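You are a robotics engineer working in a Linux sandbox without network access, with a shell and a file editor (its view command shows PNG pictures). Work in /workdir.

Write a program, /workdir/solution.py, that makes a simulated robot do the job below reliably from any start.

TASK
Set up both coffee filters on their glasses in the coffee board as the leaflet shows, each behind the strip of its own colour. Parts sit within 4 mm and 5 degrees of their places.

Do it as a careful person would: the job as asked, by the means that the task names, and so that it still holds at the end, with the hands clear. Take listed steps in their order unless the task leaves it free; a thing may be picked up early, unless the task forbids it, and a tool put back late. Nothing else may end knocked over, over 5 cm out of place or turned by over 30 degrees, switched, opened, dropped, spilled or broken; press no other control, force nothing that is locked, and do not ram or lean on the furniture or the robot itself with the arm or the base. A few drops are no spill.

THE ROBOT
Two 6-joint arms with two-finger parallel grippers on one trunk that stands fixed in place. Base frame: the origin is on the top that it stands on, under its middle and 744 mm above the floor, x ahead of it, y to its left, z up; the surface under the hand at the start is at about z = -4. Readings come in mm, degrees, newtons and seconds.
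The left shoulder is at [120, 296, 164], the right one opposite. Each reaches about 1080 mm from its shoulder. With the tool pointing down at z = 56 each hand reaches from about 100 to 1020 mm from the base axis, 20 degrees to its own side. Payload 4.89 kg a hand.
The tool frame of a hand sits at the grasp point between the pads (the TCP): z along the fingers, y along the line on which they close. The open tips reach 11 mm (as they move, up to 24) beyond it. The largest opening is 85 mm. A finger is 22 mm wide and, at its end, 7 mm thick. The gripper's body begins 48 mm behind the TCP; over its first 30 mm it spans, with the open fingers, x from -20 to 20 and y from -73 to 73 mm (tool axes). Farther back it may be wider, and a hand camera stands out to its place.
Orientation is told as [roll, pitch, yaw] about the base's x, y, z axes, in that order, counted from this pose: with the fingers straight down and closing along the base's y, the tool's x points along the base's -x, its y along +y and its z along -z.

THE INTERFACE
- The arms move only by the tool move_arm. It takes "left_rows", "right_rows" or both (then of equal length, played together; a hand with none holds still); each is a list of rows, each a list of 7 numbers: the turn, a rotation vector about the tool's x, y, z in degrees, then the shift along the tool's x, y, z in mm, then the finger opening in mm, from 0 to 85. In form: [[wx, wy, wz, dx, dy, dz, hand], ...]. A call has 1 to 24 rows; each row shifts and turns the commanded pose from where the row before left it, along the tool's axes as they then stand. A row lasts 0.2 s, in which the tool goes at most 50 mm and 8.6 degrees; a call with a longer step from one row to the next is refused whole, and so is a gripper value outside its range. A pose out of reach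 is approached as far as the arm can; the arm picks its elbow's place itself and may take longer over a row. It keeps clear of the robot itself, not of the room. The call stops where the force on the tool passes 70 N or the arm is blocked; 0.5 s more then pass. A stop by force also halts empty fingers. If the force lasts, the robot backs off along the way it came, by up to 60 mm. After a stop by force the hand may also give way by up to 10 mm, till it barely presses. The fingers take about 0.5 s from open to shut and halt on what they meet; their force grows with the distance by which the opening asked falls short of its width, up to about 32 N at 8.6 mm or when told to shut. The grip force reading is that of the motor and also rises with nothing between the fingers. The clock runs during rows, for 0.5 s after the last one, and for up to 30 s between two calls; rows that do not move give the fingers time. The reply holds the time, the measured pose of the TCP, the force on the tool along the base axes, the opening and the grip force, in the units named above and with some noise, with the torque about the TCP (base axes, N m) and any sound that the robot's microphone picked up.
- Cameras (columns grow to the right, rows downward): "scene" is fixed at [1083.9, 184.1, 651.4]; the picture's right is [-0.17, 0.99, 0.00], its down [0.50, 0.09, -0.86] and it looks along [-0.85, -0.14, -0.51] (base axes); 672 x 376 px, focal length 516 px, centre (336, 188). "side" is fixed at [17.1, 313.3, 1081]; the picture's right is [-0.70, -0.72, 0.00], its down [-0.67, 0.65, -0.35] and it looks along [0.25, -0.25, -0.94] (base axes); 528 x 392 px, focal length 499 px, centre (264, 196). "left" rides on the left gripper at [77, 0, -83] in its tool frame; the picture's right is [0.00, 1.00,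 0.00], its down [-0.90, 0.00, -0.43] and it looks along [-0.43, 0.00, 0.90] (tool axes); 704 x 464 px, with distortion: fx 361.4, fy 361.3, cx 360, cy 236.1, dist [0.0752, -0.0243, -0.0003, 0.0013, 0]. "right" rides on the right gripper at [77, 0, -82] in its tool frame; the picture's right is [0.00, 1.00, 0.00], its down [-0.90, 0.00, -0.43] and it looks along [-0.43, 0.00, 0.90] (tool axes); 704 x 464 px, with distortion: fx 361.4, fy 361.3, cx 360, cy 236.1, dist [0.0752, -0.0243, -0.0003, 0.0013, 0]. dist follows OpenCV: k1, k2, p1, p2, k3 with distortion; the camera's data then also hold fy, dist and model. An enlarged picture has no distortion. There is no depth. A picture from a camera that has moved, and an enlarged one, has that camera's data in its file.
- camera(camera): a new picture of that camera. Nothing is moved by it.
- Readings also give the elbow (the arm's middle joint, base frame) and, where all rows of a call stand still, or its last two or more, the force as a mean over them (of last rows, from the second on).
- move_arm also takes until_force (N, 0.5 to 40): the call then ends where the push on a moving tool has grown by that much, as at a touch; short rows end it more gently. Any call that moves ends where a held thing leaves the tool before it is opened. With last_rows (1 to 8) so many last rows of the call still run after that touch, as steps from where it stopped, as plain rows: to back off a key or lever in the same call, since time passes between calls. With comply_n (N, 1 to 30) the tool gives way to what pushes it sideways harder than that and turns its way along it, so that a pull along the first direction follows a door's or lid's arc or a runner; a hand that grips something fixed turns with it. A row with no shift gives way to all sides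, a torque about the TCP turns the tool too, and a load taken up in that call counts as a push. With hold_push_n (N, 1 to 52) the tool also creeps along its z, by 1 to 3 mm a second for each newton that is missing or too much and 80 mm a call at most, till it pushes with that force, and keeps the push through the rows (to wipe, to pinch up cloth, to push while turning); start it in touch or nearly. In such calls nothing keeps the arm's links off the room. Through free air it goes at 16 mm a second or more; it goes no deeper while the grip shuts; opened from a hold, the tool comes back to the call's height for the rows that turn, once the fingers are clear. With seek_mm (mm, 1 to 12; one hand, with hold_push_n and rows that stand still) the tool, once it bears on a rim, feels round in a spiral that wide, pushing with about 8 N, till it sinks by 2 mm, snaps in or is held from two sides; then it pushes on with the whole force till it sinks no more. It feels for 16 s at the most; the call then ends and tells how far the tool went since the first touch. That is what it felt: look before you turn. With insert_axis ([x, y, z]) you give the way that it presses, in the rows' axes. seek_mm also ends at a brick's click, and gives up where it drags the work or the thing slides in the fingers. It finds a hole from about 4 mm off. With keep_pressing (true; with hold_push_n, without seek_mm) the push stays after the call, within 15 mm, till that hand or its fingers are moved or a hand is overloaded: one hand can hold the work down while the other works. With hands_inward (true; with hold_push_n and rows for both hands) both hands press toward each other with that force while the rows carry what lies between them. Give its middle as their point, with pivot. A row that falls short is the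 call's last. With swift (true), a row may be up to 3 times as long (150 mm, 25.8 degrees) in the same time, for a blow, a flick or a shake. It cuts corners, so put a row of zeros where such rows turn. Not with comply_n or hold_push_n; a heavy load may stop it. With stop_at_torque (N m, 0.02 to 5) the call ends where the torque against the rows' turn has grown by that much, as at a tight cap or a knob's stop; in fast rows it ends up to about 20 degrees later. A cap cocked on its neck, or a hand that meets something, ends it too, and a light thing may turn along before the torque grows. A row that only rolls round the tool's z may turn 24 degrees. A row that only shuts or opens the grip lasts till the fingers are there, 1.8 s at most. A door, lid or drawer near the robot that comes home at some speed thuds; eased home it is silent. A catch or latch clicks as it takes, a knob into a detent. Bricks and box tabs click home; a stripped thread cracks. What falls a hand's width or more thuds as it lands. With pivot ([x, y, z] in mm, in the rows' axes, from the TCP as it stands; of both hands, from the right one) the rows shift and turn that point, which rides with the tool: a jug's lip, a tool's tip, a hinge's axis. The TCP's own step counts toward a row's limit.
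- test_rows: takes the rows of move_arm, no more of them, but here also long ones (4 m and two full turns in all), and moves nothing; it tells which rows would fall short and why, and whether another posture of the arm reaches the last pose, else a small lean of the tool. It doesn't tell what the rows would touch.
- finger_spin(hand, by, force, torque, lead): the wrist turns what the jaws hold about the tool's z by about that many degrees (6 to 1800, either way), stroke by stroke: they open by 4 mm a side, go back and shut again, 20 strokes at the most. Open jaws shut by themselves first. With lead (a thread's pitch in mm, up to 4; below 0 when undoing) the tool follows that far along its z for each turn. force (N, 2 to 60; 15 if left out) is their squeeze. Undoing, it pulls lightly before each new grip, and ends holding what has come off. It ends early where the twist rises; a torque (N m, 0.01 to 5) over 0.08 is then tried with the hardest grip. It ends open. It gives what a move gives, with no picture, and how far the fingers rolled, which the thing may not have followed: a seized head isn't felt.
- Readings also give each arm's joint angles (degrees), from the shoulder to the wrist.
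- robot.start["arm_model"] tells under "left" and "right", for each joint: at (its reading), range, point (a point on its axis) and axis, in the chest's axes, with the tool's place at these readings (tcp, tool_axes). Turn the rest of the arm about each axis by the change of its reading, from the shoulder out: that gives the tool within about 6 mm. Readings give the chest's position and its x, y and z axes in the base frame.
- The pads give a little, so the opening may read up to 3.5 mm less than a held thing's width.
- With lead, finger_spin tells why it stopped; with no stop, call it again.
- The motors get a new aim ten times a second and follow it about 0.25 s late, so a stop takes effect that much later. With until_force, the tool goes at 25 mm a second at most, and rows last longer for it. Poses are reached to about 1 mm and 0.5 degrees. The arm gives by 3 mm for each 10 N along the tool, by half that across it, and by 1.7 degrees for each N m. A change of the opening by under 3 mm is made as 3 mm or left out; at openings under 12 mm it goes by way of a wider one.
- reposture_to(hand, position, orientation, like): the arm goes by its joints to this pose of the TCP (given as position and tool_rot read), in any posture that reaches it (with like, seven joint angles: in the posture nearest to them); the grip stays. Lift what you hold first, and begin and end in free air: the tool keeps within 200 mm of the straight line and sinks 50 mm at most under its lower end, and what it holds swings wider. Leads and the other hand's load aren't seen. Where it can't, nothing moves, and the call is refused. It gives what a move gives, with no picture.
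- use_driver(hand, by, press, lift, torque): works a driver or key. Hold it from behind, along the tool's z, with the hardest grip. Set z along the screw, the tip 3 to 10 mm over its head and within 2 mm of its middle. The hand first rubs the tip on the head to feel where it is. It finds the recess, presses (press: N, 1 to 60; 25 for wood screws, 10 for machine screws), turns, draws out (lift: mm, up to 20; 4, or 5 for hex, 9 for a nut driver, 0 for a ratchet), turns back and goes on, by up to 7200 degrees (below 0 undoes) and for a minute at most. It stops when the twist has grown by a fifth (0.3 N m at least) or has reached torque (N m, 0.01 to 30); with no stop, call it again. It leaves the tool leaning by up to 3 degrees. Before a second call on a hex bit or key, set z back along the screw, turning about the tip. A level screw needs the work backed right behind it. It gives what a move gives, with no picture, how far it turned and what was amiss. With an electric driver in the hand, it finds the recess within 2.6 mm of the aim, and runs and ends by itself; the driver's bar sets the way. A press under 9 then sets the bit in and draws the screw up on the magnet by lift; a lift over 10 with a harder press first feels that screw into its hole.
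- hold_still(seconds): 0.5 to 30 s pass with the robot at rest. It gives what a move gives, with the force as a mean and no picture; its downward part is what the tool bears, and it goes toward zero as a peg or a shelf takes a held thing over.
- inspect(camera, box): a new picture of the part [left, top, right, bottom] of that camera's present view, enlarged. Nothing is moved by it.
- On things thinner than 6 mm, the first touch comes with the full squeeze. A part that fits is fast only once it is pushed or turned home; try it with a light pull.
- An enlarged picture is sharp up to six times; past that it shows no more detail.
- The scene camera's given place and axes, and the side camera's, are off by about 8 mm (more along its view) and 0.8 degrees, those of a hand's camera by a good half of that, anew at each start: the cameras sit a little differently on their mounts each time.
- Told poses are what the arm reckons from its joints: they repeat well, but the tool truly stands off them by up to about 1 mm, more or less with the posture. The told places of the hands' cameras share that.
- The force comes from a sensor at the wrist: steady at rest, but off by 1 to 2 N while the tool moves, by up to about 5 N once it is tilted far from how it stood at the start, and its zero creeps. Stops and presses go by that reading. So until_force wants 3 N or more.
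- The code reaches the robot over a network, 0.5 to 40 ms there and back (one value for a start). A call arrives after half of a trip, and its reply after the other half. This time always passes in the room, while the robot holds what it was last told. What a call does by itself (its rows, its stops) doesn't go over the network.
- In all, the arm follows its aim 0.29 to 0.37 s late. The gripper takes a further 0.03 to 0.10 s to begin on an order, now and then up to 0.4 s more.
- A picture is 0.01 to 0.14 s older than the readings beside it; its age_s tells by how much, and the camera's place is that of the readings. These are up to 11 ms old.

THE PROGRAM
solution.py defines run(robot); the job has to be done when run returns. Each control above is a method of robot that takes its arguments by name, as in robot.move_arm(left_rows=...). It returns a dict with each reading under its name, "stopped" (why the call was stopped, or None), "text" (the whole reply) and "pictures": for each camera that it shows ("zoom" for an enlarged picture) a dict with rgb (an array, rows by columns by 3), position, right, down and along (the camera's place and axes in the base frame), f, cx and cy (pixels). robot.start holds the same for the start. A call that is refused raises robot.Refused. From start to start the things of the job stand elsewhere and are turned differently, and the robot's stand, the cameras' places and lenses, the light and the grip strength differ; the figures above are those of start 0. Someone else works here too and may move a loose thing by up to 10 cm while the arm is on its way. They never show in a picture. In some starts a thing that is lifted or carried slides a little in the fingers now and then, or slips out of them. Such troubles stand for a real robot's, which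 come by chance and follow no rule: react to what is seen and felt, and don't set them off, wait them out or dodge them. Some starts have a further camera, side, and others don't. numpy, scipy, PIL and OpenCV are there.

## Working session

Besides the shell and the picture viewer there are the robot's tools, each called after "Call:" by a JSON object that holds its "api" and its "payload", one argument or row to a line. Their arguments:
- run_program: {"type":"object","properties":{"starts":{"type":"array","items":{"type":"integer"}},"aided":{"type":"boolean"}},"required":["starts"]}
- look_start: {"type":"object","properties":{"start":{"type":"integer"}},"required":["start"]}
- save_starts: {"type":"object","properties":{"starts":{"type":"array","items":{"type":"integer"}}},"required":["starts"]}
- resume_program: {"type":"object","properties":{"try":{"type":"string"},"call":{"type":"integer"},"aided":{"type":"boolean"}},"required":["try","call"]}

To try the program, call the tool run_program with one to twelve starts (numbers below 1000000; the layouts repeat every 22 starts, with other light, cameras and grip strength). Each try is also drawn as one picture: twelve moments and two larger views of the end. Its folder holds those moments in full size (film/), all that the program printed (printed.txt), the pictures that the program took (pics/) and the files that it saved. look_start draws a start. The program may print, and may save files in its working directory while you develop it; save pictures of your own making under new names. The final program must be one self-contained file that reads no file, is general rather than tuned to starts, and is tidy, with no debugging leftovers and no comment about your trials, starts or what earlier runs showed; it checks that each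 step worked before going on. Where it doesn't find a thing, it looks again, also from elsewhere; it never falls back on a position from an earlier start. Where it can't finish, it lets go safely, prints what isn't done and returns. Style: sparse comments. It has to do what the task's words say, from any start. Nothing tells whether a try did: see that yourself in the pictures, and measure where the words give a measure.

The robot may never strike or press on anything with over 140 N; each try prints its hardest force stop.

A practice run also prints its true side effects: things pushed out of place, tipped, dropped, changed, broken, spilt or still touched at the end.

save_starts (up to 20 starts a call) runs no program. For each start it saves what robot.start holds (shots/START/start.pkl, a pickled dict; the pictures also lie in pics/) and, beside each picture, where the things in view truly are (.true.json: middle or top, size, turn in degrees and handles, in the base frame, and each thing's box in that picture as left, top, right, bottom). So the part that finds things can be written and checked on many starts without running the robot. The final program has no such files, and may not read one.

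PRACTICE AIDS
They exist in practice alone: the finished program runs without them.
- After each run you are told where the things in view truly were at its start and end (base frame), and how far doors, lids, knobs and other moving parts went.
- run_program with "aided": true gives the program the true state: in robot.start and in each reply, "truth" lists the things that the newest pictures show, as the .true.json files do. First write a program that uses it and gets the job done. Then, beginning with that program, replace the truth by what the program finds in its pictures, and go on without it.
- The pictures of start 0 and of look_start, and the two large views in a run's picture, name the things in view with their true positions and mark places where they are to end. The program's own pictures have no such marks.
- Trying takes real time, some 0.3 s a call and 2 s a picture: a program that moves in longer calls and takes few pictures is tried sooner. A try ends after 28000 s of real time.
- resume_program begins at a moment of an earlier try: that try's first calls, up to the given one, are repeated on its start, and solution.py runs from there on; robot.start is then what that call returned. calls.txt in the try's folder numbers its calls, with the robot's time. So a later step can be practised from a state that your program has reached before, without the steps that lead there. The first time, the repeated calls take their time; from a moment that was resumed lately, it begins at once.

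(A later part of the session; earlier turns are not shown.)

```bash
cd /workdir && cat src/10_head.py src/20_body.py src/80_job.py
```

```text
"""Sets up two coffee filters on their glasses in the coffee board.

Lengths are in mm and angles in degrees, in the base frame. A pose of a hand is
(x, y, z, yaw, tilt), with the tilt taken about the line on which the fingers close.
"""
import copy
import itertools
from contextlib import suppress
from dataclasses import dataclass, field, replace
from functools import cached_property

import cv2
import numpy as np
from scipy import ndimage, optimize
from scipy.spatial.transform import Rotation

UP = np.array([0.0, 0.0, 1.0])
SIDES = {"left": 1, "right": -1}

BOARD = np.array([125.0, 55.0, 22.0])  # half length, half width, height
RECESS_X, RECESS_RADIUS = 65.0, 27.0
STRIP_Y, STRIP = -43.0, np.array([28.0, 6.0])
LEAFLET = np.array([210.0, 193.0, 265.0])  # half width, depth of its foot, height
LEAFLET_LEAN = np.radians(30)


@dataclass(frozen=True)
class Grip:
    width: float  # between the pads
    pinch: float  # its height over the part's foot
    beyond: float  # how far the fingertips reach past it
    floor: float  # the height that they have to stay over
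    opening: float = 85.0  # of the fingers on the way in
    release: float = 85.0  # and on the way out


@dataclass(frozen=True)
class Kind:
    name: str
    radius: float
    height: float
    seat: float  # height of the foot over the table in the finished filter
    entry: float  # how far it sinks into the part below
    grip: Grip


GLASS = Kind("glass", 29.0, 75.0, 12.0, 10.0, Grip(57.2, 58.0, 10.0, 3.0, release=72.0))
PLATE = Kind("plate", 40.0, 21.0, 78.0, 9.0, Grip(79.6, 12.5, 8.5, 3.0))
CHAMBER = Kind("chamber", 27.5, 55.0, 90.0, 9.0, Grip(53.6, 42.0, 10.0, 3.0, 80.0, 68.0))
PRESS = Kind("press", 23.0, 32.0, 108.0, 37.0, Grip(11.5, 28.0, 4.0, 3.0, 40.0, 14.5))
LID = Kind("lid", 29.5, 27.0, 139.0, 6.0, Grip(16.0, 21.0, 6.0, 13.0, 40.0, 30.0))
KINDS = (GLASS, PLATE, CHAMBER, PRESS, LID)  # in the leaflet's order


@dataclass(eq=False)
class Part:
    kind: Kind
    foot: np.ndarray
    colour: str = ""
    axis: np.ndarray = field(default_factory=UP.copy)
    support: float = 0.0  # the share of its outline that a picture bore out
    grip: Grip = None  # by which it is held

    @property
    def lean(self):
        return np.degrees(np.arccos(np.clip(self.axis[2], -1, 1)))

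    @property
    def middle(self):
        return self.foot + self.kind.height / 2 * self.axis


class Trouble(Exception):
    """A step did not work."""


class NoWay(Trouble):
    """An arm cannot get somewhere."""


class Bump(NoWay):
    """An arm has met something in this pose, and has backed off."""

    def __init__(self, hand, pose):
        super().__init__(f"the {hand} arm met something")
        self.pose = pose


class Impasse(Exception):
    """The job cannot go on."""


def wrap(angle):
    return (angle + 180) % 360 - 180


def length(vectors):
    return np.sqrt(np.sum(np.square(vectors), axis=-1))


def unit(vectors):
    return vectors / np.maximum(length(vectors), 1e-9)[..., None]


def heading(angle):
    angle = np.radians(angle)
    return np.stack([np.cos(angle), np.sin(angle), 0 * angle], -1)


def bearing(vector):
    return np.degrees(np.arctan2(vector[..., 1], vector[..., 0]))


def grid(*axes):
    return np.stack(np.meshgrid(*axes, indexing="ij"), -1).reshape(-1, len(axes)).astype(float)


def spaced(reach, step):
    return np.arange(-round(reach / step), round(reach / step) + 1) * step


def from_frame(frame, points):
    """Points given in an upright frame (x, y, z, yaw), in the base frame."""
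    frame, points = np.asarray(frame, float), np.asarray(points, float)
    yaw = frame[..., 3]
    return (frame[..., :3] + points[..., :1] * heading(yaw) + points[..., 1:2] * heading(yaw + 90)
            + points[..., 2:] * UP)


def into_frame(frame, points):
    return (points - frame[:3]) @ np.stack([heading(frame[3]), heading(frame[3] + 90), UP], -1)


# ---------------------------------------------------------------- the robot's body

UPPER_ARM, FOREARM, WRIST_OFFSET, WRIST_LINK, TOOL_LENGTH = 425.0, 392.0, 134.0, 100.0, 242.0
FINGER_WIDTH = 22.0
CAMERA_PLACE = np.array([77.0, 0.0, -83.0])  # in the tool's frame
FOOTPLATE = np.array([100.0, 100.0, 12.0])  # under each arm: half sizes and height
POLE_FOOT = np.array([0.0, 0.0, 62.0, 55.0])  # x, y, top, radius
POLE_BRACKET = np.array([-26.0, 0.0, 86.0, 0.0]), np.array([91.0, 30.0, 22.0])  # frame, half sizes
POLE = [((-8, 0, 100), (-150, 0, 750), 23), ((-140, -50, 885), (-140, 50, 885), 110)]


def shoulder(hand):
    return np.array([60.0, 420.0 * SIDES[hand], 164.0])


def other(hand):
    return "left" if hand == "right" else "right"


def tip_reach(gap):
    """How far the fingertips reach beyond the TCP at an opening."""
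    return np.sqrt(57.15 ** 2 - (gap / 2 - 5.7) ** 2) - 32.85


def tool_axes(poses):
    ahead, tilt = heading(poses[..., 3]), np.radians(poses[..., 4:5])
    return np.stack([np.sin(tilt) * UP - np.cos(tilt) * ahead, heading(poses[..., 3] + 90),
                     -np.cos(tilt) * UP - np.sin(tilt) * ahead], -1)


def solve_arm(hand, poses):
    """The links as capsules (end, end, radius) for many poses, and how far the joints stay from their limits."""
    side, base, axes = SIDES[hand], shoulder(hand), tool_axes(poses)
    along = axes[..., 2]
    wrist = poses[:, :3] - TOOL_LENGTH * along
    reach = length((wrist - base)[:, :2])
    swing = bearing(wrist - base) + side * np.degrees(np.arcsin(WRIST_OFFSET / np.maximum(reach, WRIST_OFFSET)))
    ahead, inward = heading(swing), heading(swing - 90 * side)
    link = side * np.cross(inward, along)
    bend = np.degrees(np.arcsin(np.minimum(length(link), 1)))
    link = unit(link)
    knuckle = wrist - WRIST_LINK * link
    out, rise = np.sum((knuckle - base) * ahead, 1), knuckle[:, 2] - base[2]
    span = np.hypot(out, rise)
    lean = np.arctan2(out, rise) - np.arccos(np.clip(
        (UPPER_ARM ** 2 + span ** 2 - FOREARM ** 2) / (2 * UPPER_ARM * span), -1, 1))
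    elbow = base + UPPER_ARM * (ahead * np.sin(lean)[:, None] + UP * np.cos(lean)[:, None])
    roll = np.degrees(np.arctan2(-np.sum(axes[..., 1] * link, 1), -np.sum(axes[..., 0] * link, 1)))
    slack = np.min([3 * (162 - abs(wrap(swing))), 3 * (165 - abs(roll)), 3 * (np.degrees(lean) + 85),
                    3 * (bend - 25), span - 156, 795 - span, reach - 165], 0)
    links = {"shoulder": (base + 38 * inward, base + 158 * inward, 62),
             "upper arm": (base + 138 * inward, elbow + 138 * inward, 52),
             "elbow": (elbow + 10 * inward, elbow + 150 * inward, 62),
             "forearm": (elbow + 7 * inward, knuckle - 127 * inward, 42),
             "wrist 1": (knuckle - 147 * inward, knuckle - 7 * inward, 42),
             "wrist 2": (knuckle - 20 * link, knuckle + 100 * link, 42),
             "wrist 3": (wrist - 20 * along, wrist + 135 * along, 42)}
    return links, slack


def hand_spheres(gap):
    """Spheres (x, y, z, radius) in the tool's frame that fill the fingers, the gripper and its camera."""
    tip, half = tip_reach(gap), gap / 2
    finger = [(x, half + 4, tip - 3.5, 4) for x in (-7.5, 0, 7.5)]
    finger += [(x, half + 7, tip - back, 7.5) for x in (-4.5, 4.5) for back in (13, 23, 33)]
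    finger += [(x, half + y, tip - 49, 11) for x in (-6, 6) for y in (9, 23)]
    finger += [(0, half / 2 + 37, tip / 2 - 62, 16), (0, 50, -80, 17), (0, half / 2 + 8, tip / 2 - 62, 20)]
    body = [(0, 0, -72, 26), (0, 0, -100, 40), (-45, 0, -85, 17), (-45, 0, -102, 17),
            (56, 0, -108, 12), (84, 0, -95, 23)]
    return np.vstack([finger, np.array(finger) * [1, -1, 1, 1], body])


def fixed_capsules():
    posts = [(shoulder(hand) + low * UP, shoulder(hand) + high * UP, radius)
             for hand in SIDES for low, high, radius in ((-164, -150, 76), (-150, 12, 62))]
    return posts + [(np.array(a, float), np.array(b, float), radius) for a, b, radius in POLE]


def arm_capsules(hand, pose):
    links, _ = solve_arm(hand, pose[None])
    axes = tool_axes(pose)
    gripper = [((0, -50, -55), (0, 50, -55), 28), ((0, -48, -5), (0, 48, -5), 25), ((-45, 0, -92), (84, 0, -95), 24)]
    return ([(a[0], b[0], radius) for a, b, radius in links.values()]
            + [(pose[:3] + axes @ a, pose[:3] + axes @ b, radius) for a, b, radius in gripper])


def robot_hulls(poses, gaps, camera):
    """Point sets whose hulls cover the robot, as a camera may see it."""
    ball = unit(grid(*[(-1, 0, 1)] * 3))
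    capsules = fixed_capsules()
    ring = POLE_FOOT[3] * heading(np.arange(0.0, 360, 30))
    hulls = [np.vstack([ring, ring + POLE_FOOT[2] * UP]), POLE_BRACKET[0][:3] + grid(*[(-1, 1)] * 3) * POLE_BRACKET[1]]
    for hand, pose in poses.items():
        capsules += arm_capsules(hand, pose)[:4 if hand == camera else None]
        hulls.append(shoulder(hand) * [1, 1, 0] + grid((-1, 1), (-1, 1), (0, 1)) * FOOTPLATE)
    if camera in poses:
        tip, half = tip_reach(gaps[camera]), gaps[camera] / 2
        for box in (grid((-14, 14), (half - 2, half + 17), (tip - 42, tip + 3)),
                    grid((-22, 22), (half - 2, half + 38), (tip - 60, tip - 36)),
                    grid((-22, 22), (0, 75), (-75, -42))):
            hulls += [poses[camera][:3] + (box * [1, y, 1]) @ tool_axes(poses[camera]).T for y in (-1, 1)]
    return hulls + [np.vstack([a + radius * ball, b + radius * ball]) for a, b, radius in capsules]


# ---------------------------------------------------------------- the job

PLAY = 0.8  # how far off centre a part may be set on the one below
TILTS = sorted(range(140, -141, -10), key=abs)
LOW_TILTS = (-43, 56)  # the range in which a hand can work close over the table
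RIGHTING = {GLASS: 20, PLATE: 78, CHAMBER: 25, PRESS: 45, LID: 55}  # from this lean a part falls back on its foot


def rights_itself(kind, tilt):
    """Whether a part that hangs upright at this tilt of the hand can be stood on the table."""
    return abs(tilt - np.clip(tilt, *LOW_TILTS)) < RIGHTING[kind]


class Job:
    def __init__(self, robot):
        self.arms, self.space = Arms(robot), Space()
        self.pilot = Pilot(self.arms, self.space)
        self.eyes = Eyes(self.arms, self.space)
        self.spots = grid(np.arange(-400, 900, 30), np.arange(-900, 900, 30), [30])
        self.interest = np.ones(len(self.spots))
        self.last_seen = None  # where a part went missing
        self.tried = []  # hands and grips that have not worked for the present part

    def run(self):
        self.get_bearings()
        for _ in range(2):
            for kind, colour in self.undone():
                self.set_up(kind, colour)
            for stack in self.space.stacks.values():
                with suppress(Trouble):
                    self.confirm(stack)
            if not self.undone():
                return
        raise Impasse("a lid does not stay in its place")

    def undone(self):
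        stacks = self.space.stacks
        return [(kind, colour) for count, kind in enumerate(KINDS) for colour in stacks if len(stacks[colour]) <= count]

    # Finding things

    def get_bearings(self):
        space = self.space
        self.eyes.begin()
        if not self.search(lambda: space.board is not None, space.table[:3]):
            raise Impasse("the coffee board is not to be seen")
        space.unknown_height = GLASS.height + 15
        for hand in sorted(SIDES, key=lambda hand: length(self.arms.pose(hand)[:2] - space.board[:2])):
            self.calibrate(hand)
            self.eyes.locate_leaflet()
        self.search(lambda: all(len(space.loose(kind, colour)) > (kind is GLASS)
                                for kind in KINDS for colour in space.stacks), space.board[:3])
        space.unknown_height = 0.0

    def search(self, found, middle, width=400.0):
        """Looks over the table, most keenly round the middle given, till found() holds."""
        for heights in ((330, 430), (220, 300)):
            for _ in range(12):
                if found() or not self.look_further(middle, width, heights):
                    break
            if found():
                return True
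            self.interest[:] = 1
        return False

    def look_further(self, middle, width, heights):
        space, spots = self.space, self.spots
        worth = self.interest * (space.on_table(spots) > 15) * (space.to_things(spots, [*space.parts, "board"]) > 18)
        worth *= 0.1 + np.exp(-(length(spots - middle) / width) ** 2)
        spots, worth = spots[worth > 0.01], worth[worth > 0.01]
        choices = []
        for hand in SIDES:
            poses = spread_poses(hand, (270, 370, 480, 600, 720), heights, np.arange(-140, 141, 56), (0, 20))
            gains = np.concatenate([in_sight(some, spots) @ worth for some in np.array_split(poses, 30)])
            gains /= 1 + travel(poses, self.arms.pose(hand)) / 2500
            order = np.argsort(-gains)[:500]
            order = order[(self.pilot.clearance(hand, poses[order]) > 12) & (gains[order] > 0.1)]
            choices += [(gains[k], hand, poses[k]) for k in order[:3]]
        for _, hand, pose in sorted(choices, key=lambda choice: -choice[0]):
            self.interest[in_sight(pose[None], self.spots)[0]] *= 0.5
            try:
                self.pilot.go(hand, pose)
            except NoWay:
                continue
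            view = self.eyes.look(hand)
            around = self.spots[:, None] + 25 * heading(np.arange(0.0, 360, 90))
            self.interest[view.sees(around).all(1) & (unit(view.place - self.spots)[:, 2] > 0.78)] *= 0.05
            return True
        return False

    def calibrate(self, hand):
        """Shows the board to a hand's camera from several sides, which tells how the camera sits."""
        middle, used = self.space.board[:3] + BOARD[2] * UP, []
        for distance, angle, tilt in ((330, 22, 0), (210, 12, 25), (230, 18, -15), (240, 12, 0)):
            poses = sight_poses(middle, distance, grid(YAWS, [tilt]), angle)
            apart = np.min([abs(wrap(YAWS - yaw)) for yaw in used] + [0 * YAWS + 70], 0)
            try:
                used.append(self.pilot.go_to_first(hand, self.pilot.best(hand, poses, -0.2 * apart))[3])
            except NoWay:
                continue
            self.eyes.look(hand)

    def find(self, kind, colour):
        space = self.space
        if self.last_seen is not None and sum(part.kind is kind for part in space.parts) < 2:
            self.retrieve(kind, self.last_seen, 150.0)
        for _ in space.stacks:
            if not space.loose(kind, colour):
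                self.retrieve(kind, space.board[:3], 400.0)
        if not space.loose(kind, colour):
            raise Impasse(f"the {kind.name} of the {colour} filter is nowhere to be seen")
        self.last_seen, space.unknown_height = None, 0.0
        return min(space.loose(kind, colour),
                   key=lambda part: (space.stands(part), length(part.foot - self.seat(colour)) - 1e3 * part.support))

    def retrieve(self, kind, middle, width):
        """Searches for a missing part, and looks closely at all that may be it."""
< truncated lines 355-383 >
....eyes.look(hand))
                    missed += self.eyes.missed
        if len(views) > 1:
            self.eyes.identify(kind, spot, views, known, missed)

    def lose(self, part):
        if part in self.space.parts:
            self.space.parts.remove(part)
            self.last_seen, self.space.unknown_height = part.foot, GLASS.height + 15

    def bearer(self, colour):
        """What a filter's next part is to be centred on."""
        stack = self.space.stacks[colour]
        return stack[min(len(stack), KINDS.index(PRESS)) - 1] if stack else "board"

    def seat(self, colour):
        """Where the foot of a filter's next part belongs. Its play is used to keep the filter over the recess."""
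        stack, middle = self.space.stacks[colour], self.eyes.recess(colour)
        if stack:
            drift = self.bearer(colour).foot[:2] - middle
            middle = middle + unit(drift) * max(length(drift) - PLAY, 0)
        return np.r_[middle, self.space.level + KINDS[len(stack)].seat]

    def confirm(self, stack):
        """Makes sure that the top part of a filter is in its place, from several sides if need be."""
        part, misses = stack[-1], 0
        hands = sorted(SIDES, key=lambda hand: length(self.arms.pose(hand)[:3] - part.foot))
        for hand, distance in itertools.product(hands, (230, 300)):
            if part in self.eyes.sighted:
                return
            with suppress(NoWay):
                poses = sight_poses(rim_of(part), distance, grid(YAWS, [0]), 20 if part.kind is CHAMBER else 4)
                self.pilot.go_to_first(hand, self.pilot.best(hand, poses))
                self.eyes.look(hand)
                misses += part in self.eyes.missed
        if misses and part not in self.eyes.sighted:
            self.lose(stack.pop())
            raise Trouble("it is not in its place")

    # Handling

    def set_up(self, kind, colour):
        space, self.tried = self.space, []
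        for _ in range(10):
            carried = bool(space.loads)
            try:
                if not carried:
                    self.fetch(kind, colour)
                for hand in list(space.loads):
                    self.place(hand, colour)
            except Trouble as trouble:
                print(f"The {kind.name} of the {colour} filter: {trouble}.")
                self.recover(keep=not carried)
            if (kind, colour) not in self.undone():
                return
        raise Impasse(f"the {kind.name} of the {colour} filter could not be set up")

    def fetch(self, kind, colour):
        """Picks a part up. One that has fallen, or that no grip would bring to its seat, is only put on a better spot."""
        part = self.find(kind, colour)
        ways = self.grasps(part, self.seat(colour)) if self.space.stands(part) else []
        try:
            hand = self.pick(part, ways or self.grasps(part))
        except Trouble:
            if len(self.tried) > 2 or not self.space.stands(part):
                self.lose(part)
            raise
        if ways:
            self.eyes.check_load(hand)
        else:
            self.put_down(hand)

    def grasps(self, part, seat=None):
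        """Ways to take a part so that it can be set on the seat: (hand, load, poses), best first."""
        kind, grip, found = part.kind, grip_on(part), []
        for tilt, hand in itertools.product([tilt for tilt in TILTS if seat is None or abs(tilt) <= 40], SIDES):
            cost = abs(tilt) * (0.5 if tilt > 0 else 0.6) + (20 if kind is PRESS and abs(tilt) > 10 else 0)
            cost += 0 if rights_itself(kind, tilt) else 20
            turns = pick_turns(part, tilt)
            turns = turns[abs(turns[:, 1]) < 65]
            if not len(turns) or len(found) > 3 and sorted(way[0] for way in found)[3] < cost - 25:
                continue
            load = as_held(kind, grip, tilt)
            picks = places = unwound(hand, pick_poses(part, load, turns))
            rooms = ends = np.minimum(self.pilot.clearance(hand, picks, grip.opening, skip=(part, "table")).min(1), 25)
            if seat is not None and rooms.max() > -3:
                places = unwound(hand, place_poses(seat, load, grid(YAWS, [tilt])))
                under = [one for one in self.space.parts if length((one.foot - seat)[:2]) < 15]
                ends = np.minimum(self.pilot.clearance(hand, places, grip.release, skip=[part, *under]).min(1), 25)
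            turning = abs(picks[:, None, 0, 3] - places[:, 0, 3]) + travel(picks[:, :1], self.arms.pose(hand)) / 4
            costs = (cost - np.minimum.outer(rooms, ends) - 0.1 * np.add.outer(rooms, ends) + 0.01 * turning
                     + 0.004 * length(part.foot - shoulder(hand)) + 5)
            for _, pose in filter(lambda tried: tried[0] == hand, self.tried):
                costs += 12 * (travel(picks[:, -1:], pose) < 50)
            costs[np.minimum.outer(rooms, ends) < -3] = np.inf
            i, j = np.unravel_index(costs.argmin(), costs.shape)
            if costs[i, j] < np.inf:
                found.append((costs[i, j], hand, load, np.vstack([places[j], picks[i]])))
        return [way[1:] for way in sorted(found, key=lambda way: way[0])]

    def pick(self, part, ways):
        arms, grip = self.arms, grip_on(part)
        for hand, load, poses in ways:
            self.tried.append((hand, poses[-1]))
            with suppress(NoWay):
                arms.fingers(hand, grip.opening)
                self.pilot.go(hand, raised(poses[-1], hover_height(grip)), poses)
                break
        else:
            self.lose(part)
            raise Trouble("neither hand gets at it")
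        self.eyes.look(hand)
        way = pick_poses(part, load, poses[-1, 3:])
        if part in self.eyes.missed:
            self.lose(part)
        if part not in self.space.parts or length(way[-1] - poses[-1]) > 5:
            raise Trouble("it is not where it was")
        if self.pilot.clearance(hand, way, grip.opening, skip=(part, "table")).min() < -6:
            raise Trouble("something is in the way")
        arms.settle(hand, raised(way[-1], part.kind.height - grip.pinch + grip.beyond + 12))
        if arms.feel(hand, way[-1], 6.0) and arms.pose(hand)[2] > way[-1, 2] + 1.5:
            raise Trouble("the fingers met something on the way down")
        seen = replace(part, grip=grip)
        view = self.eyes.look(hand)
        if part not in self.space.parts or length(part.foot - seen.foot) > 3:
            raise Trouble("it is not between the fingers")
        load = self.eyes.imprint(hand, view, seen)
        if abs(arms.fingers(hand, max(grip.width - 10, 0)) - grip.width) > 3.5:
            raise Trouble("the fingers did not close on it")
        self.space.parts.remove(part)
        self.space.loads[hand] = load
        arms.follow(hand, [arms.pose(hand), raised(way[-1], 30)], 10)
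        return hand

    def sight_seat(self, hand, colour):
        """Looks at the seat with the hand turned as it will set the part down; gives that yaw."""
        load, bearer = self.space.loads[hand], self.bearer(colour)
        kind, turns = load.kind, grid(YAWS, [upright_tilt(load)])
        for distances in ((215, 250, 300), (280, 330), (400,), (230, 260)):
            seat, under = self.seat(colour), [*self.space.stacks[colour], "board"]
            rooms = self.pilot.clearance(hand, place_poses(seat, load, turns), load.grip.release, skip=under).min(1)
            usable = rooms > max(-4, min(rooms.max(), 20) - 12)
            views = grid(distances, (-24, 24) if kind in (PRESS, LID) else [0])
            sights = np.vstack([sight_poses(seat + kind.entry * UP, distance, turns[usable], 5, aside)
                                for distance, aside in views])
            extra = np.add.outer(0.1 * views[:, 0], -2 * np.minimum(rooms[usable], 20)).ravel()
            yaw = self.pilot.go_to_first(hand, self.pilot.best(hand, sights, extra) if usable.any() else [])[3]
            self.arms.rest(hand, 1)
            self.eyes.look(hand)
            if bearer in self.eyes.sighted and length(self.seat(colour) - seat) < 8:
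                return yaw
        raise Trouble("its seat is not to be seen")

    def place(self, hand, colour):
        arms, space, stack = self.arms, self.space, self.space.stacks[colour]
        yaw = self.sight_seat(hand, colour)
        seat, load = self.seat(colour), space.loads[hand]
        poses = place_poses(seat, load, [yaw, upright_tilt(load)])
        self.pilot.go(hand, poses[0], poses)
        stack.append(Part(load.kind, self.insert(hand, seat, yaw), load.colour))
        self.release(hand, stack[-1])
        self.confirm(stack)

    def insert(self, hand, seat, yaw):
        """Lowers the load into its seat. Where it lands on the rim, it tries again away from the side that touched."""
        arms, kind = self.arms, self.space.loads[hand].kind
        offsets = grid(spaced(4, 0.5), spaced(4, 0.5), [0])
        doubts = (length(offsets) / 1.5) ** 2
        for _ in range(7):
            load, offset = self.eyes.check_load(hand), offsets[doubts.argmin()]
            if abs(upright_tilt(load) - arms.pose(hand)[4]) > 8:
                raise Trouble("it has turned in the fingers")
            home = placing(load.foot, seat + offset, [yaw, upright_tilt(load)])
            arms.settle(hand, raised(home, kind.entry + 7))
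            wrench = self.lower(hand, home)
            if wrench is None:
                return seat + offset
            force, torque = wrench
            touch = np.cross(UP, 1000 * torque - np.cross(seat + offset - home[:3], force)) / max(force[2], 3.0)
            debug("  blocked", offset[:2], force.round(1), touch[:2].round())
            doubts += 50 * (length(offsets - offset) < 1.1) + 0.4 * unit(offsets - offset) @ touch
            here = arms.pose(hand)
            arms.follow(hand, [here, raised(home, max(here[2] - home[2], kind.entry) + 9)])
        raise Trouble("it does not go home")

    def lower(self, hand, home):
        """Lowers the load till it bears. Unless it is home then, gives the force and the torque that hold it up."""
        arms, unloaded = self.arms, self.arms.rest(hand)
        for _ in range(3):
            if not arms.feel(hand, raised(home, -14), step=2.5):
                raise Trouble("there is no seat under it")
            high = arms.pose(hand)[2] - home[2]
            debug("  insert", hand, home[3:].round(), round(high, 1))
            if high < min(0.45 * self.space.loads[hand].kind.entry, 12):
                return None
            arms.follow(hand, [arms.pose(hand), raised(home, high - 1.8)])
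            wrench = arms.rest(hand) - unloaded
            if wrench[0, 2] > 1.5:
                break
        return wrench

    def release(self, hand, part):
        """Lets go of the load, which rests as the part given, and looks at it."""
        arms, grip = self.arms, self.space.loads.pop(hand).grip
        self.space.parts.append(part)
        arms.fingers(hand, grip.release)
        arms.follow(hand, [arms.pose(hand), raised(arms.pose(hand), hover_height(grip))], 15)
        arms.fingers(hand, 85)
        self.eyes.look(hand)

    def free_spots(self, near):
        """Roomy places on the table, the best first."""
        space = self.space
        spots = self.spots * [1, 1, 0] + (space.level + 5) * UP
        room = np.minimum(space.to_things(spots), space.on_table(spots) - 40)
        merits = np.minimum(room, 90) - 0.06 * length(spots - near) - 0.06 * length(spots - space.board[:3])
        order = np.argsort(-merits)
        return spots[order[room[order] > 50]] - 5 * UP

    def put_down(self, hand):
        """Stands the load on a free spot. If the grip does not allow that, lays it there with room to right it."""
        arms, load = self.arms, self.space.loads[hand]
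        kind, tilt = load.kind, upright_tilt(load)
        lean = 0.0 if rights_itself(kind, tilt) else np.sign(tilt) * TIPPED[kind][0]
        turns = grid(YAWS, [np.clip(tilt - lean, *LOW_TILTS)])
        lift = sag(kind, tool_axes(np.r_[UP, turns[0]]) @ load.axis) * UP
        for spot in self.free_spots(arms.pose(hand)[:3])[:90:2]:
            ways = unwound(hand, place_poses(spot + lift, load, turns))
            rooms = self.pilot.clearance(hand, ways, load.grip.release, skip=("table",)).min(1)
            if lean:
                slant = -40 * np.sign(lean)
                later = place_poses(spot + lift, as_held(kind, load.grip, lean + slant), grid(YAWS, [slant]))
                rooms = np.minimum(rooms, self.pilot.clearance(hand, later, 85, skip=("table",)).min(1))
            if rooms.max() > 2:
                way = ways[(np.minimum(rooms, 20) - 0.01 * travel(ways[:, 0], arms.pose(hand))).argmax()]
                try:
                    self.pilot.go(hand, way[0], way)
                except NoWay:
                    continue
                arms.feel(hand, raised(way[-1], -8))
                part = Part(kind, spot, load.colour)
                self.release(hand, part)
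                if lean:
                    self.lose(part)
                return
        raise Trouble("there is no room to put it down")

    def recover(self, keep):
        """Lifts the hands off the work and notes a lost load; one that is still held is kept or put down."""
        arms, space = self.arms, self.space
        for hand in SIDES:
            with suppress(Trouble):
                here, load = arms.pose(hand), space.loads.get(hand)
                if load:
                    arms.rest(hand, 5)
                    if arms.gap(hand) < load.grip.width - 5:
                        del space.loads[hand]
                        self.last_seen, space.unknown_height = here[:3], GLASS.height + 15
                if hand not in space.loads:
                    arms.fingers(hand, min(85, arms.gap(hand) + 20))
                if space.clearance(hand, here, arms.gap(hand), space.loads.get(hand))[0, 2] < 12:
                    arms.follow(hand, [here, raised(here, max(45, space.level + 125 - here[2]))], 15)
                if hand in space.loads and not keep:
                    self.put_down(hand)

    def withdraw(self):
        """Lets go of what is still held and takes both hands well clear."""
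        for _ in range(2):
            with suppress(Impasse):
                self.recover(keep=False)
        for hand in SIDES:
            here = self.arms.pose(hand)
            poses = here + grid(spaced(100, 50), spaced(100, 50), [max(340 - here[2], 0)], [0], [-here[4]])
            with suppress(Trouble, Impasse):
                self.pilot.go_to_first(hand, self.pilot.best(hand, poses))


def run(robot):
    job = Job(robot)
    try:
        job.run()
    except Impasse as impasse:
        undone = ", ".join(f"the {kind.name} of the {colour} filter" for kind, colour in job.undone())
        print(f"Stopped: {impasse}. Not in place: {undone or 'nothing'}.")
    finally:
        job.withdraw()
```

```bash
cd /workdir && sed -n 112,150p src/80_job.py; cat src/53_fallen.py src/65_eyes.py src/75_grasp.py
```

```text
        if not space.loose(kind, colour):
            raise Impasse(f"the {kind.name} of the {colour} filter is nowhere to be seen")
        self.last_seen, space.unknown_height = None, 0.0
        return min(space.loose(kind, colour),
                   key=lambda part: (space.stands(part), length(part.foot - self.seat(colour)) - 1e3 * part.support))

    def retrieve(self, kind, middle, width):
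        """Searches for a missing part, and looks closely at all that may be it."""
        known, examined = list(self.space.parts), []

        def found():
            strays = self.eyes.strays(known)
            while True:
                new = [part.middle for part in self.space.loose(kind) if part not in known]
                leads = [spot for spot in new or strays if all(length(spot - done) > 50 for done in examined)]
                if not leads:
                    return bool(new)
                examined.append(min(leads, key=lambda spot: length(spot - middle)))
                self.examine(kind, examined[-1], known)

        self.interest[:], self.eyes.latest = 1, None
        self.search(found, middle, width)

    def examine(self, kind, spot, known):
        """Looks at a spot from three sides, to tell whether and how a part lies there."""
        views, missed = [], []
        poses = np.vstack([sight_poses(spot, distance, grid(YAWS, [0]), 22, aside)
                           for distance, aside in grid((230, 300), (-20, 0, 20))])
        rays = poses[:, :3] + tool_axes(poses) @ CAMERA_PLACE - spot
        hidden = 30 - np.minimum(self.space.to_things(spot + np.multiply.outer((90, 130, 170), unit(rays))).min(0), 30)
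        for hand in sorted(SIDES, key=lambda hand: length(self.arms.pose(hand)[:3] - spot)):
            with suppress(NoWay):
                while len(views) < 3:
                    alike = np.max([unit(rays) @ unit(view.place - spot) for view in views] + [0 * hidden + 0.8], 0)
                    extra, fresh = 150 * alike + 0.5 * hidden + 0.1 * length(rays), alike < 0.96
                    self.pilot.go_to_first(hand, self.pilot.best(hand, poses[fresh], extra[fresh]))
                    views.append(self.eyes.look(hand))
                    missed += self.eyes.missed
        if len(views) > 1:


# ---------------------------------------------------------------- fallen parts

# Further circular edges, which show when a part has fallen over, and how far its axis then leans.
UNDERSIDES = {GLASS: [(23.5, 9.0, 1)], PLATE: [(39.5, 10.0, -1), (24.5, 0.3, -1)], CHAMBER: [],
              PRESS: [(22.8, 0.3, -1), (5.7, 18.5, -1)], LID: [(29.3, 6.0, -1), (22.0, 0.3, -1)]}
TIPPED = {GLASS: (87.5,), PLATE: (180,), CHAMBER: (88,), PRESS: (121,), LID: (138, 180)}


def stray_spots(view, level, hulls):
    """Places where a picture shows edges of many directions, apart from the robot and the hulls given."""
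    offsets = spaced(view.place[2] - level, 2.5)
    cells = grid(view.place[0] + offsets, view.place[1] + offsets, [level + BOARD[2]]).reshape(len(offsets), -1, 3)
    pixels = view.project(cells)
    free = ndimage.minimum_filter(sample(view.depth_of(view.blockers + hulls), pixels, cv2.INTER_NEAREST) == FAR, 5)
    edges = sample(view.slopes(1.6), pixels) * (free & view.sees(cells))[..., None]
    tensor = ndimage.gaussian_filter(edges / (edges[..., :1] + (5 * FAINT) ** 2), (8, 8, 0))
    busy = tensor[..., 0] - length(tensor[..., 1:])
    return cells[(busy > 0.11) & (busy == ndimage.maximum_filter(busy, 15))]


def sag(kind, axes):
    """How far a part's lowest point lies under its foot."""
    radii, heights = np.array([circle[:2] for circle in CIRCLES[kind] + UNDERSIDES[kind] + [WALLS[kind]]]).T
    return np.max(length(axes[..., None, :2]) * radii - axes[..., 2:] * heights, -1)


def fit_fallen(views, kind, spot, level, vacant):
    """Fits a part that rests in any way near a spot to pictures from several sides.
    A guess is the x and y of its rim, its lift off the table and the turn that tips it."""
    def posed(guesses):
        axes = Rotation.from_rotvec(guesses[:, 3:] @ np.eye(2, 3), degrees=True).apply(UP)
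        lifts = np.clip(guesses[:, 2], -3, BOARD[2] + 4)
        return np.c_[guesses[:, :2] - rim_height(kind) * axes[:, :2], level + lifts + sag(kind, axes)], axes

    def match(guesses, blur=0.8, spacing=4.0):
        """How much of the pictures' edges each guess explains, and which share of its own they bear out."""
        (feet, axes), total = posed(guesses), 0
        for view in views:
            outline = part_outline(kind, CIRCLES[kind] + UNDERSIDES[kind], feet, axes, view.place, spacing)
            strength, support, seen = edge_match(view, outline, blur)
            total = total + np.array([strength * np.sqrt(seen * outline[2].sum(1)), support])
        return total / len(views) * vacant(feet + kind.height / 2 * axes)

    def rough(guesses):
        return match(guesses, 2.4, 9.0)[0]

    starts, offsets = [], spaced(0.9 * kind.radius, 5)
    for lean in (0, 18, 36, 54) + TIPPED[kind]:
        for angle in np.linspace(0, 360, int(20 * np.sin(np.radians(lean))) + 1, endpoint=False):
            rim = spot + (rim_height(kind) - kind.height / 2) * np.sin(np.radians(lean)) * heading(angle - 90)
            lifts = (0, 11, 22) if lean % 180 == 0 else (0, 16)
            starts += list(best_of(rough, grid(rim[0] + offsets, rim[1] + offsets, lifts, *lean * heading(angle)[:2]), 1))
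    starts = np.array([climb(rough, start, [2.5, 2.5, 4, 6, 6], 2)[0] for start in best_of(rough, np.array(starts), 10)])
    best = climb_from(lambda guesses: match(guesses)[0], best_of(rough, starts, 3), [1, 1, 1.5, 2.5, 2.5], 4)[None]
    (foot,), (axis,) = posed(best)
    return Part(kind, foot, axis=axis, support=match(best)[1, 0])


def lying_glass_match(view, middles, axes):
    """For many poses of a glass on its side: how well its tint fills the silhouette, how well glints run along it,
    and how much plainer the edge of its thick bottom is at the one end than at the other."""
    middles, axes, half = middles[:, None], axes[:, None], GLASS.height / 2
    limb = unit(np.cross(axes, view.place - middles))
    toward, high = np.cross(limb, axes), np.sum((view.place - middles) * axes, -1, keepdims=True)

    def surface(heights, angles, grown=0.0, facing=1.0):
        height, angle = grid(heights, np.radians(angles)).T[..., None]
        radial = np.sin(angle) * limb + np.cos(angle) * facing * toward
        radius = np.interp(half + height, WALLS[GLASS][1::2], WALLS[GLASS][::2]) + grown
        return middles + height * axes + radius * radial, np.cross(axes, radial)

    def border(grown):
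        ends = [surface([end * (half + grown)], spaced(60, 12), 0, np.sign(half - end * high))[0] for end in (-1, 1)]
        return view.tone(np.concatenate([surface(spaced(half - 6, 4), (-90, 90), grown)[0], *ends], 1))

    def edges(points, tangents):
        return edge_match(view, (points, tangents, np.ones(points.shape[:2])), 1.6)

    top = surface((-30, -10, 10, 30), spaced(50, 10))[0]
    inside, outside = (np.hstack([border(2 * way), border(5 * way)]) for way in (-1, 1))
    table = np.median(outside, 1)
    body, inner, outer = (np.clip(length((tones - table[:, None])[..., :2]) / 0.05 - 0.3, 0, 1).mean(1)
                          for tones in (view.tone(top), inside, outside))
    ring, plain = (edges(*surface(end * (half - 12) + spaced(3, 1.5), spaced(70, 10), -1))[0] for end in (-1, 1))
    return np.array([(body * inner - outer) * (length(table[:, :2]) < 0.18), edges(top, axes)[1],
                     (ring - plain) / (ring + plain + 0.004)])


def fit_lying_glass(views, spot, level, vacant):
    """Fits a glass on its side, whose rim hardly shows. A guess is the x and y of its middle and its heading."""
    def posed(guesses):
        axes = unit(heading(guesses[:, 2]) + UP / np.tan(np.radians(TIPPED[GLASS])))
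        return np.c_[guesses[:, :2], level + sag(GLASS, axes) + GLASS.height / 2 * axes[:, 2]], axes

    def match(guesses):
        return np.mean([lying_glass_match(view, *posed(guesses)) for view in views], 0) * vacant(guesses)

    def score(guesses):
        return [1, 0.5, 0.2] @ match(guesses)

    starts = best_of(score, grid(spot[0] + spaced(40, 6), spot[1] + spaced(40, 6), np.arange(0, 360, 15)), 4)
    best = climb_from(score, starts, [2.5, 2.5, 6], 4)[None]
    (middle,), (axis,) = posed(best)
    filled, glints, _ = match(best)[:, 0]
    return Part(GLASS, middle - GLASS.height / 2 * axis, axis=axis, support=filled * (glints > 0.08))


def find_fallen(views, kind, spot, level, others):
    """The best fit of a part of this kind near a spot and clear of other parts."""
    def vacant(middles):
        return np.all([length(middles[:, :2] - one.middle[:2]) > kind.radius for one in others], 0)

    part = fit_fallen(views, kind, spot, level, vacant)
    if kind is GLASS:
        return part if part.support > 0.5 else fit_lying_glass(views, spot, level, vacant)
    body = part.middle + 0.5 * kind.radius * unit(grid(*[(-1, 0, 1)] * 3))
    return replace(part, colour=colour_of(np.vstack([view.tone(body) for view in views])))


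# ---------------------------------------------------------------- looking

class Eyes:
    """Keeps the space up to date with what the cameras show."""

    def __init__(self, arms, space):
        self.arms, self.space, self.survey = arms, space, Survey()
        self.cameras, self.recesses, self.spots, self.imprints, self.views = {}, {}, {}, {}, []
        self.latest = None
        self.sighted, self.missed = [], []  # what the latest picture showed, and what it should have shown

    def view(self, camera, picture):
        arms = self.arms
        hulls = robot_hulls({hand: arms.pose(hand) for hand in SIDES}, {hand: arms.gap(hand) for hand in SIDES}, camera)
        for hand, load in self.space.loads.items():
            place, axes = arms.frame(hand)
            hulls.append(place + part_spheres(load)[:, :3] @ axes.T)
        return View(picture, self.survey.mounts.get(camera, np.zeros(7)), hulls)

    def picture(self, hand):
        return self.view(hand, self.arms.robot.camera(camera=hand)["pictures"][hand])

    def begin(self):
        space = self.space
        views = {camera: self.view(camera, picture) for camera, picture in self.arms.reading["pictures"].items()}
        self.views = [view.bare() for view in views.values()]
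        space.table, space.table_half = find_table(self.views, space.level)
        space.set_walls()
        for hand in SIDES:
            view, (place, axes) = views.get(hand) or self.picture(hand), self.arms.frame(hand)
            self.cameras[hand] = (view.told_place - place) @ axes, axes.T @ view.told_axes
            self.study(hand, view)

    def look(self, hand):
        view = self.picture(hand)
        if len(self.views) < 12:
            self.views.append(view.bare())
        self.study(hand, view)
        return view

    def study(self, hand, view):
        space, count = self.space, len(self.survey.sightings)
        self.latest, self.sighted, self.missed = view, [], []
        self.watch_board(hand, view)
        if space.board is not None and space.leaflet is None:
            self.locate_leaflet()
            space.set_walls()
        self.watch_parts(hand, view)
        if self.sighted:
            self.update(len(self.survey.sightings) - count)

    def update(self, fresh):
        space, spots = self.space, self.survey.adjust(fresh)
        for part in space.parts:
            part.foot = np.r_[spots.get(part, part.foot[:2]), part.foot[2] - space.level + self.survey.level]
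        space.level = self.survey.level
        if space.board is not None:
            a, b = spots[-RECESS_X], spots[RECESS_X]
            space.board = np.r_[(a + b) / 2, space.level, bearing(b - a)]
        self.spots = spots

    def locate_leaflet(self):
        self.space.leaflet = find_leaflet(self.views, self.space.board)

    def recess(self, colour):
        return self.spots[self.recesses[colour]]

    def watch_board(self, hand, view):
        space, support = self.space, 0.0
        tops = grid([-RECESS_X, RECESS_X], [0], [BOARD[2]])
        if space.board is not None and view.sees(from_frame(space.board, tops)).any():
            frame, support = fit_board(view, space.board, 10)
        guess = find_board(view, space.level) if support < 0.6 else None
        if guess is not None:
            elsewhere, better = fit_board(view, guess, 12)
            if better > max(0.6, support + 0.15) and read_strips(view, elsewhere):
                frame, support, self.recesses = elsewhere, better, read_strips(view, elsewhere)
                self.move_board(frame)
        if support > 0.45:
            self.sighted.append("board")
            for top, point in zip(tops, from_frame(frame, tops)):
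                if view.sees(point) or top[0] not in self.survey.marks:
                    self.survey.add(top[0], hand, view, point, BOARD[2], 0.005)

    def move_board(self, frame):
        space = self.space
        for key in (*self.recesses.values(), *space.placed()):
            self.survey.marks.pop(key, None)
        for part in space.placed():
            part.foot[:2] = from_frame(frame, into_frame(space.board, part.foot))[:2]
        space.board = frame

    def watch_parts(self, hand, view):
        space, placed = self.space, self.space.placed()

        def note(part, seen):
            part.support = max(part.support, seen.support)
            self.sighted.append(part)
            self.survey.add(part, hand, view, rim_of(seen), rim_of(part)[2] - space.level, 0.025)

        def allowed(part):
            return space.has_room_for(part.foot) and not any(
                overlap(view, one, part) for one in space.parts if not space.stands(one))

        strangers = []
        for seen in find_parts(view, space.level, allowed):
            same = [part for part in space.loose(seen.kind) if space.stands(part) and length(part.foot - seen.foot) < 40]
            if not same:
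                same.append(Part(seen.kind, np.r_[seen.foot[:2], space.level]))
                strangers += same
            same[0].colour = seen.colour
            note(same[0], seen)
        for part in space.exposed():
            # A chamber's rim is lost among its plate's circles from straight above; only from there is a press seen.
            steep = unit(view.place - rim_of(part))[2]
            hazy = part in placed and {CHAMBER: steep > 0.96, PRESS: steep < 0.98}.get(part.kind)
            if part not in self.sighted and in_view(view, part) > 0.55 and not hazy:
                seen = fit_part(view, part.kind, part.foot, 3.0)
                if seen.support > 0.5:
                    note(part, seen)
                else:
                    self.missed.append(part)
        moved = [part for new in strangers for part in space.loose(new.kind, new.colour)
                 if part in self.missed and length(part.foot - new.foot) < 130]
        space.parts[:] = [part for part in space.parts if part not in moved] + strangers
        space.weed(self.missed)

    def strays(self, known):
        """Spots on the table where the latest picture shows something besides the known parts."""
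        space, view = self.space, self.latest
        if view is None:
            return []
        hulls = [part.middle + 1.25 * (part_spheres(part)[:, :3] - part.middle) for part in space.parts if part in known]
        hulls.append(from_frame(space.leaflet, LEAFLET * np.vstack([grid((-1.05, 1.05), (front, 1), [z])
                                                                    for front, z in ((-0.05, 0), (0.72, 1))])))
        (points,), (tangents,), _ = board_outline(space.board[None], view.place)
        spots = stray_spots(view, space.level, hulls + list(np.stack([points - 3 * tangents, points + 3 * tangents], 1)))
        return spots[space.on_table(spots) > 0]

    def identify(self, kind, spot, views, known, missed):
        """Takes note of a fallen part that pictures from several sides show near a spot."""
        space = self.space
        part = find_fallen(views, kind, spot, space.level, [part for part in space.parts if part in known])
        debug("  examined", spot.round(), len(views), "->", part.middle.round(), round(part.lean), part.colour, round(part.support, 2))
        if part.support > 0.45 and not space.stands(part):
            space.parts.append(part)
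            space.weed(missed)

    def imprint(self, hand, view, part):
        """Remembers how a part looks between the open fingers, and gives it in the tool's frame."""
        camera_place, camera_axes = self.cameras[hand]
        axes = view.told_axes @ camera_axes.T
        load = replace(part, foot=camera_place + (part.foot - view.told_place) @ axes, axis=part.axis @ axes)
        self.imprints[hand] = Imprint(view.from_tool(*self.cameras[hand]), load)
        return load

    def check_load(self, hand):
        """Measures how the held part lies in the fingers."""
        load, likeness = self.imprints[hand].follow(self.picture(hand).from_tool(*self.cameras[hand]))
        if likeness < 0.3:
            raise Trouble("it is not to be seen in the fingers")
        self.space.loads[hand] = load
        return load


# ---------------------------------------------------------------- choosing poses

YAWS = np.arange(-180.0, 180.0, 10.0)


def raised(poses, height):
    return poses + np.multiply.outer(height, [0, 0, 1, 0, 0])


def placing(in_tool, point, turns):
    """The poses, one for each (yaw, tilt), that bring a point of the tool's frame to a point of the room."""
    poses = np.zeros(np.shape(turns)[:-1] + (5,))
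    poses[..., 3:] = turns
    poses[..., :3] = point - tool_axes(poses) @ in_tool
    return poses


def grip_on(part):
    """A part that lies more or less upside down is taken by its rim."""
    return Grip(2 * part.kind.radius, 5.0, 8.0, -np.inf) if part.lean > 105 else part.kind.grip


def as_held(kind, grip, tilt):
    """A part in the tool's frame, gripped so that it hangs upright at this tilt."""
    axis = UP @ tool_axes(np.array([0, 0, 0, 0, tilt], float))
    pinch = max(grip.pinch, grip.floor - grip.beyond * axis[2] + FINGER_WIDTH / 2 * abs(axis[0]))
    return Part(kind, (tip_reach(grip.width) - grip.beyond) * UP - pinch * axis, axis=axis, grip=grip)


def upright_tilt(load):
    """The tilt at which a hand holds its load upright."""
    return np.degrees(np.arctan2(load.axis[0], -load.axis[2]))


def pick_turns(part, tilt):
    """The (yaw, tilt) pairs at which a hand may grip a part that is to hang upright at this tilt."""
    if abs(part.axis[2]) > 0.99:
        return grid(YAWS, [wrap(tilt + 180 * (part.lean > 90))])
    return np.array([[bearing(way * part.axis), wrap(tilt + way * part.lean)] for way in (-1, 1)])


def hover_height(grip):
    """From the grip up to where the fingertips clear every loose part."""
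    return GLASS.height + 25 - grip.pinch + grip.beyond


def pick_poses(part, load, turns):
    """(pose, stage) arrays from the hover down to the grip."""
    grips = placing(load.foot, part.foot, turns)
    return np.stack([raised(grips, share * hover_height(load.grip)) for share in (1, 0.7, 0.4, 0.2, 0)], -2)


def place_poses(seat, load, turns):
    """(pose, stage) arrays from the hover down to the seat."""
    homes = placing(load.foot, seat, turns)
    return np.stack([raised(homes, height) for height in (load.kind.entry + 30, load.kind.entry, 0)], -2)


def sight_poses(point, distance, turns, angle=12.0, aside=0.0):
    """Poses from which the hand's camera sees a point, so far toward the fingers and so far to the side."""
    ray = unit(np.tan(np.radians([-angle, aside, 45])))
    return placing(CAMERA_PLACE + distance * ray, point, turns)


def spread_poses(hand, reaches, heights, rolls, tilts=(0,)):
    """Poses all round an arm's base."""
    out, swing, z, roll, tilt = grid(reaches, np.arange(-160, 161, 16), heights, rolls, tilts).T
    return unwound(hand, np.c_[(shoulder(hand) + out[:, None] * heading(swing))[:, :2], z, swing + roll, tilt])


def in_sight(poses, points):
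    """(pose, point) array: which points the hand's camera would see well, from above."""
    axes = tool_axes(poses)
    rays = unit(points - (poses[:, :3] + axes @ CAMERA_PLACE)[:, None])
    x, y, z = np.moveaxis(rays @ axes, -1, 0)
    return (rays[..., 2] < -0.78) & (x < 0.02 * z) & (x > -0.52 * z) & (abs(y) < 0.72 * z)
```

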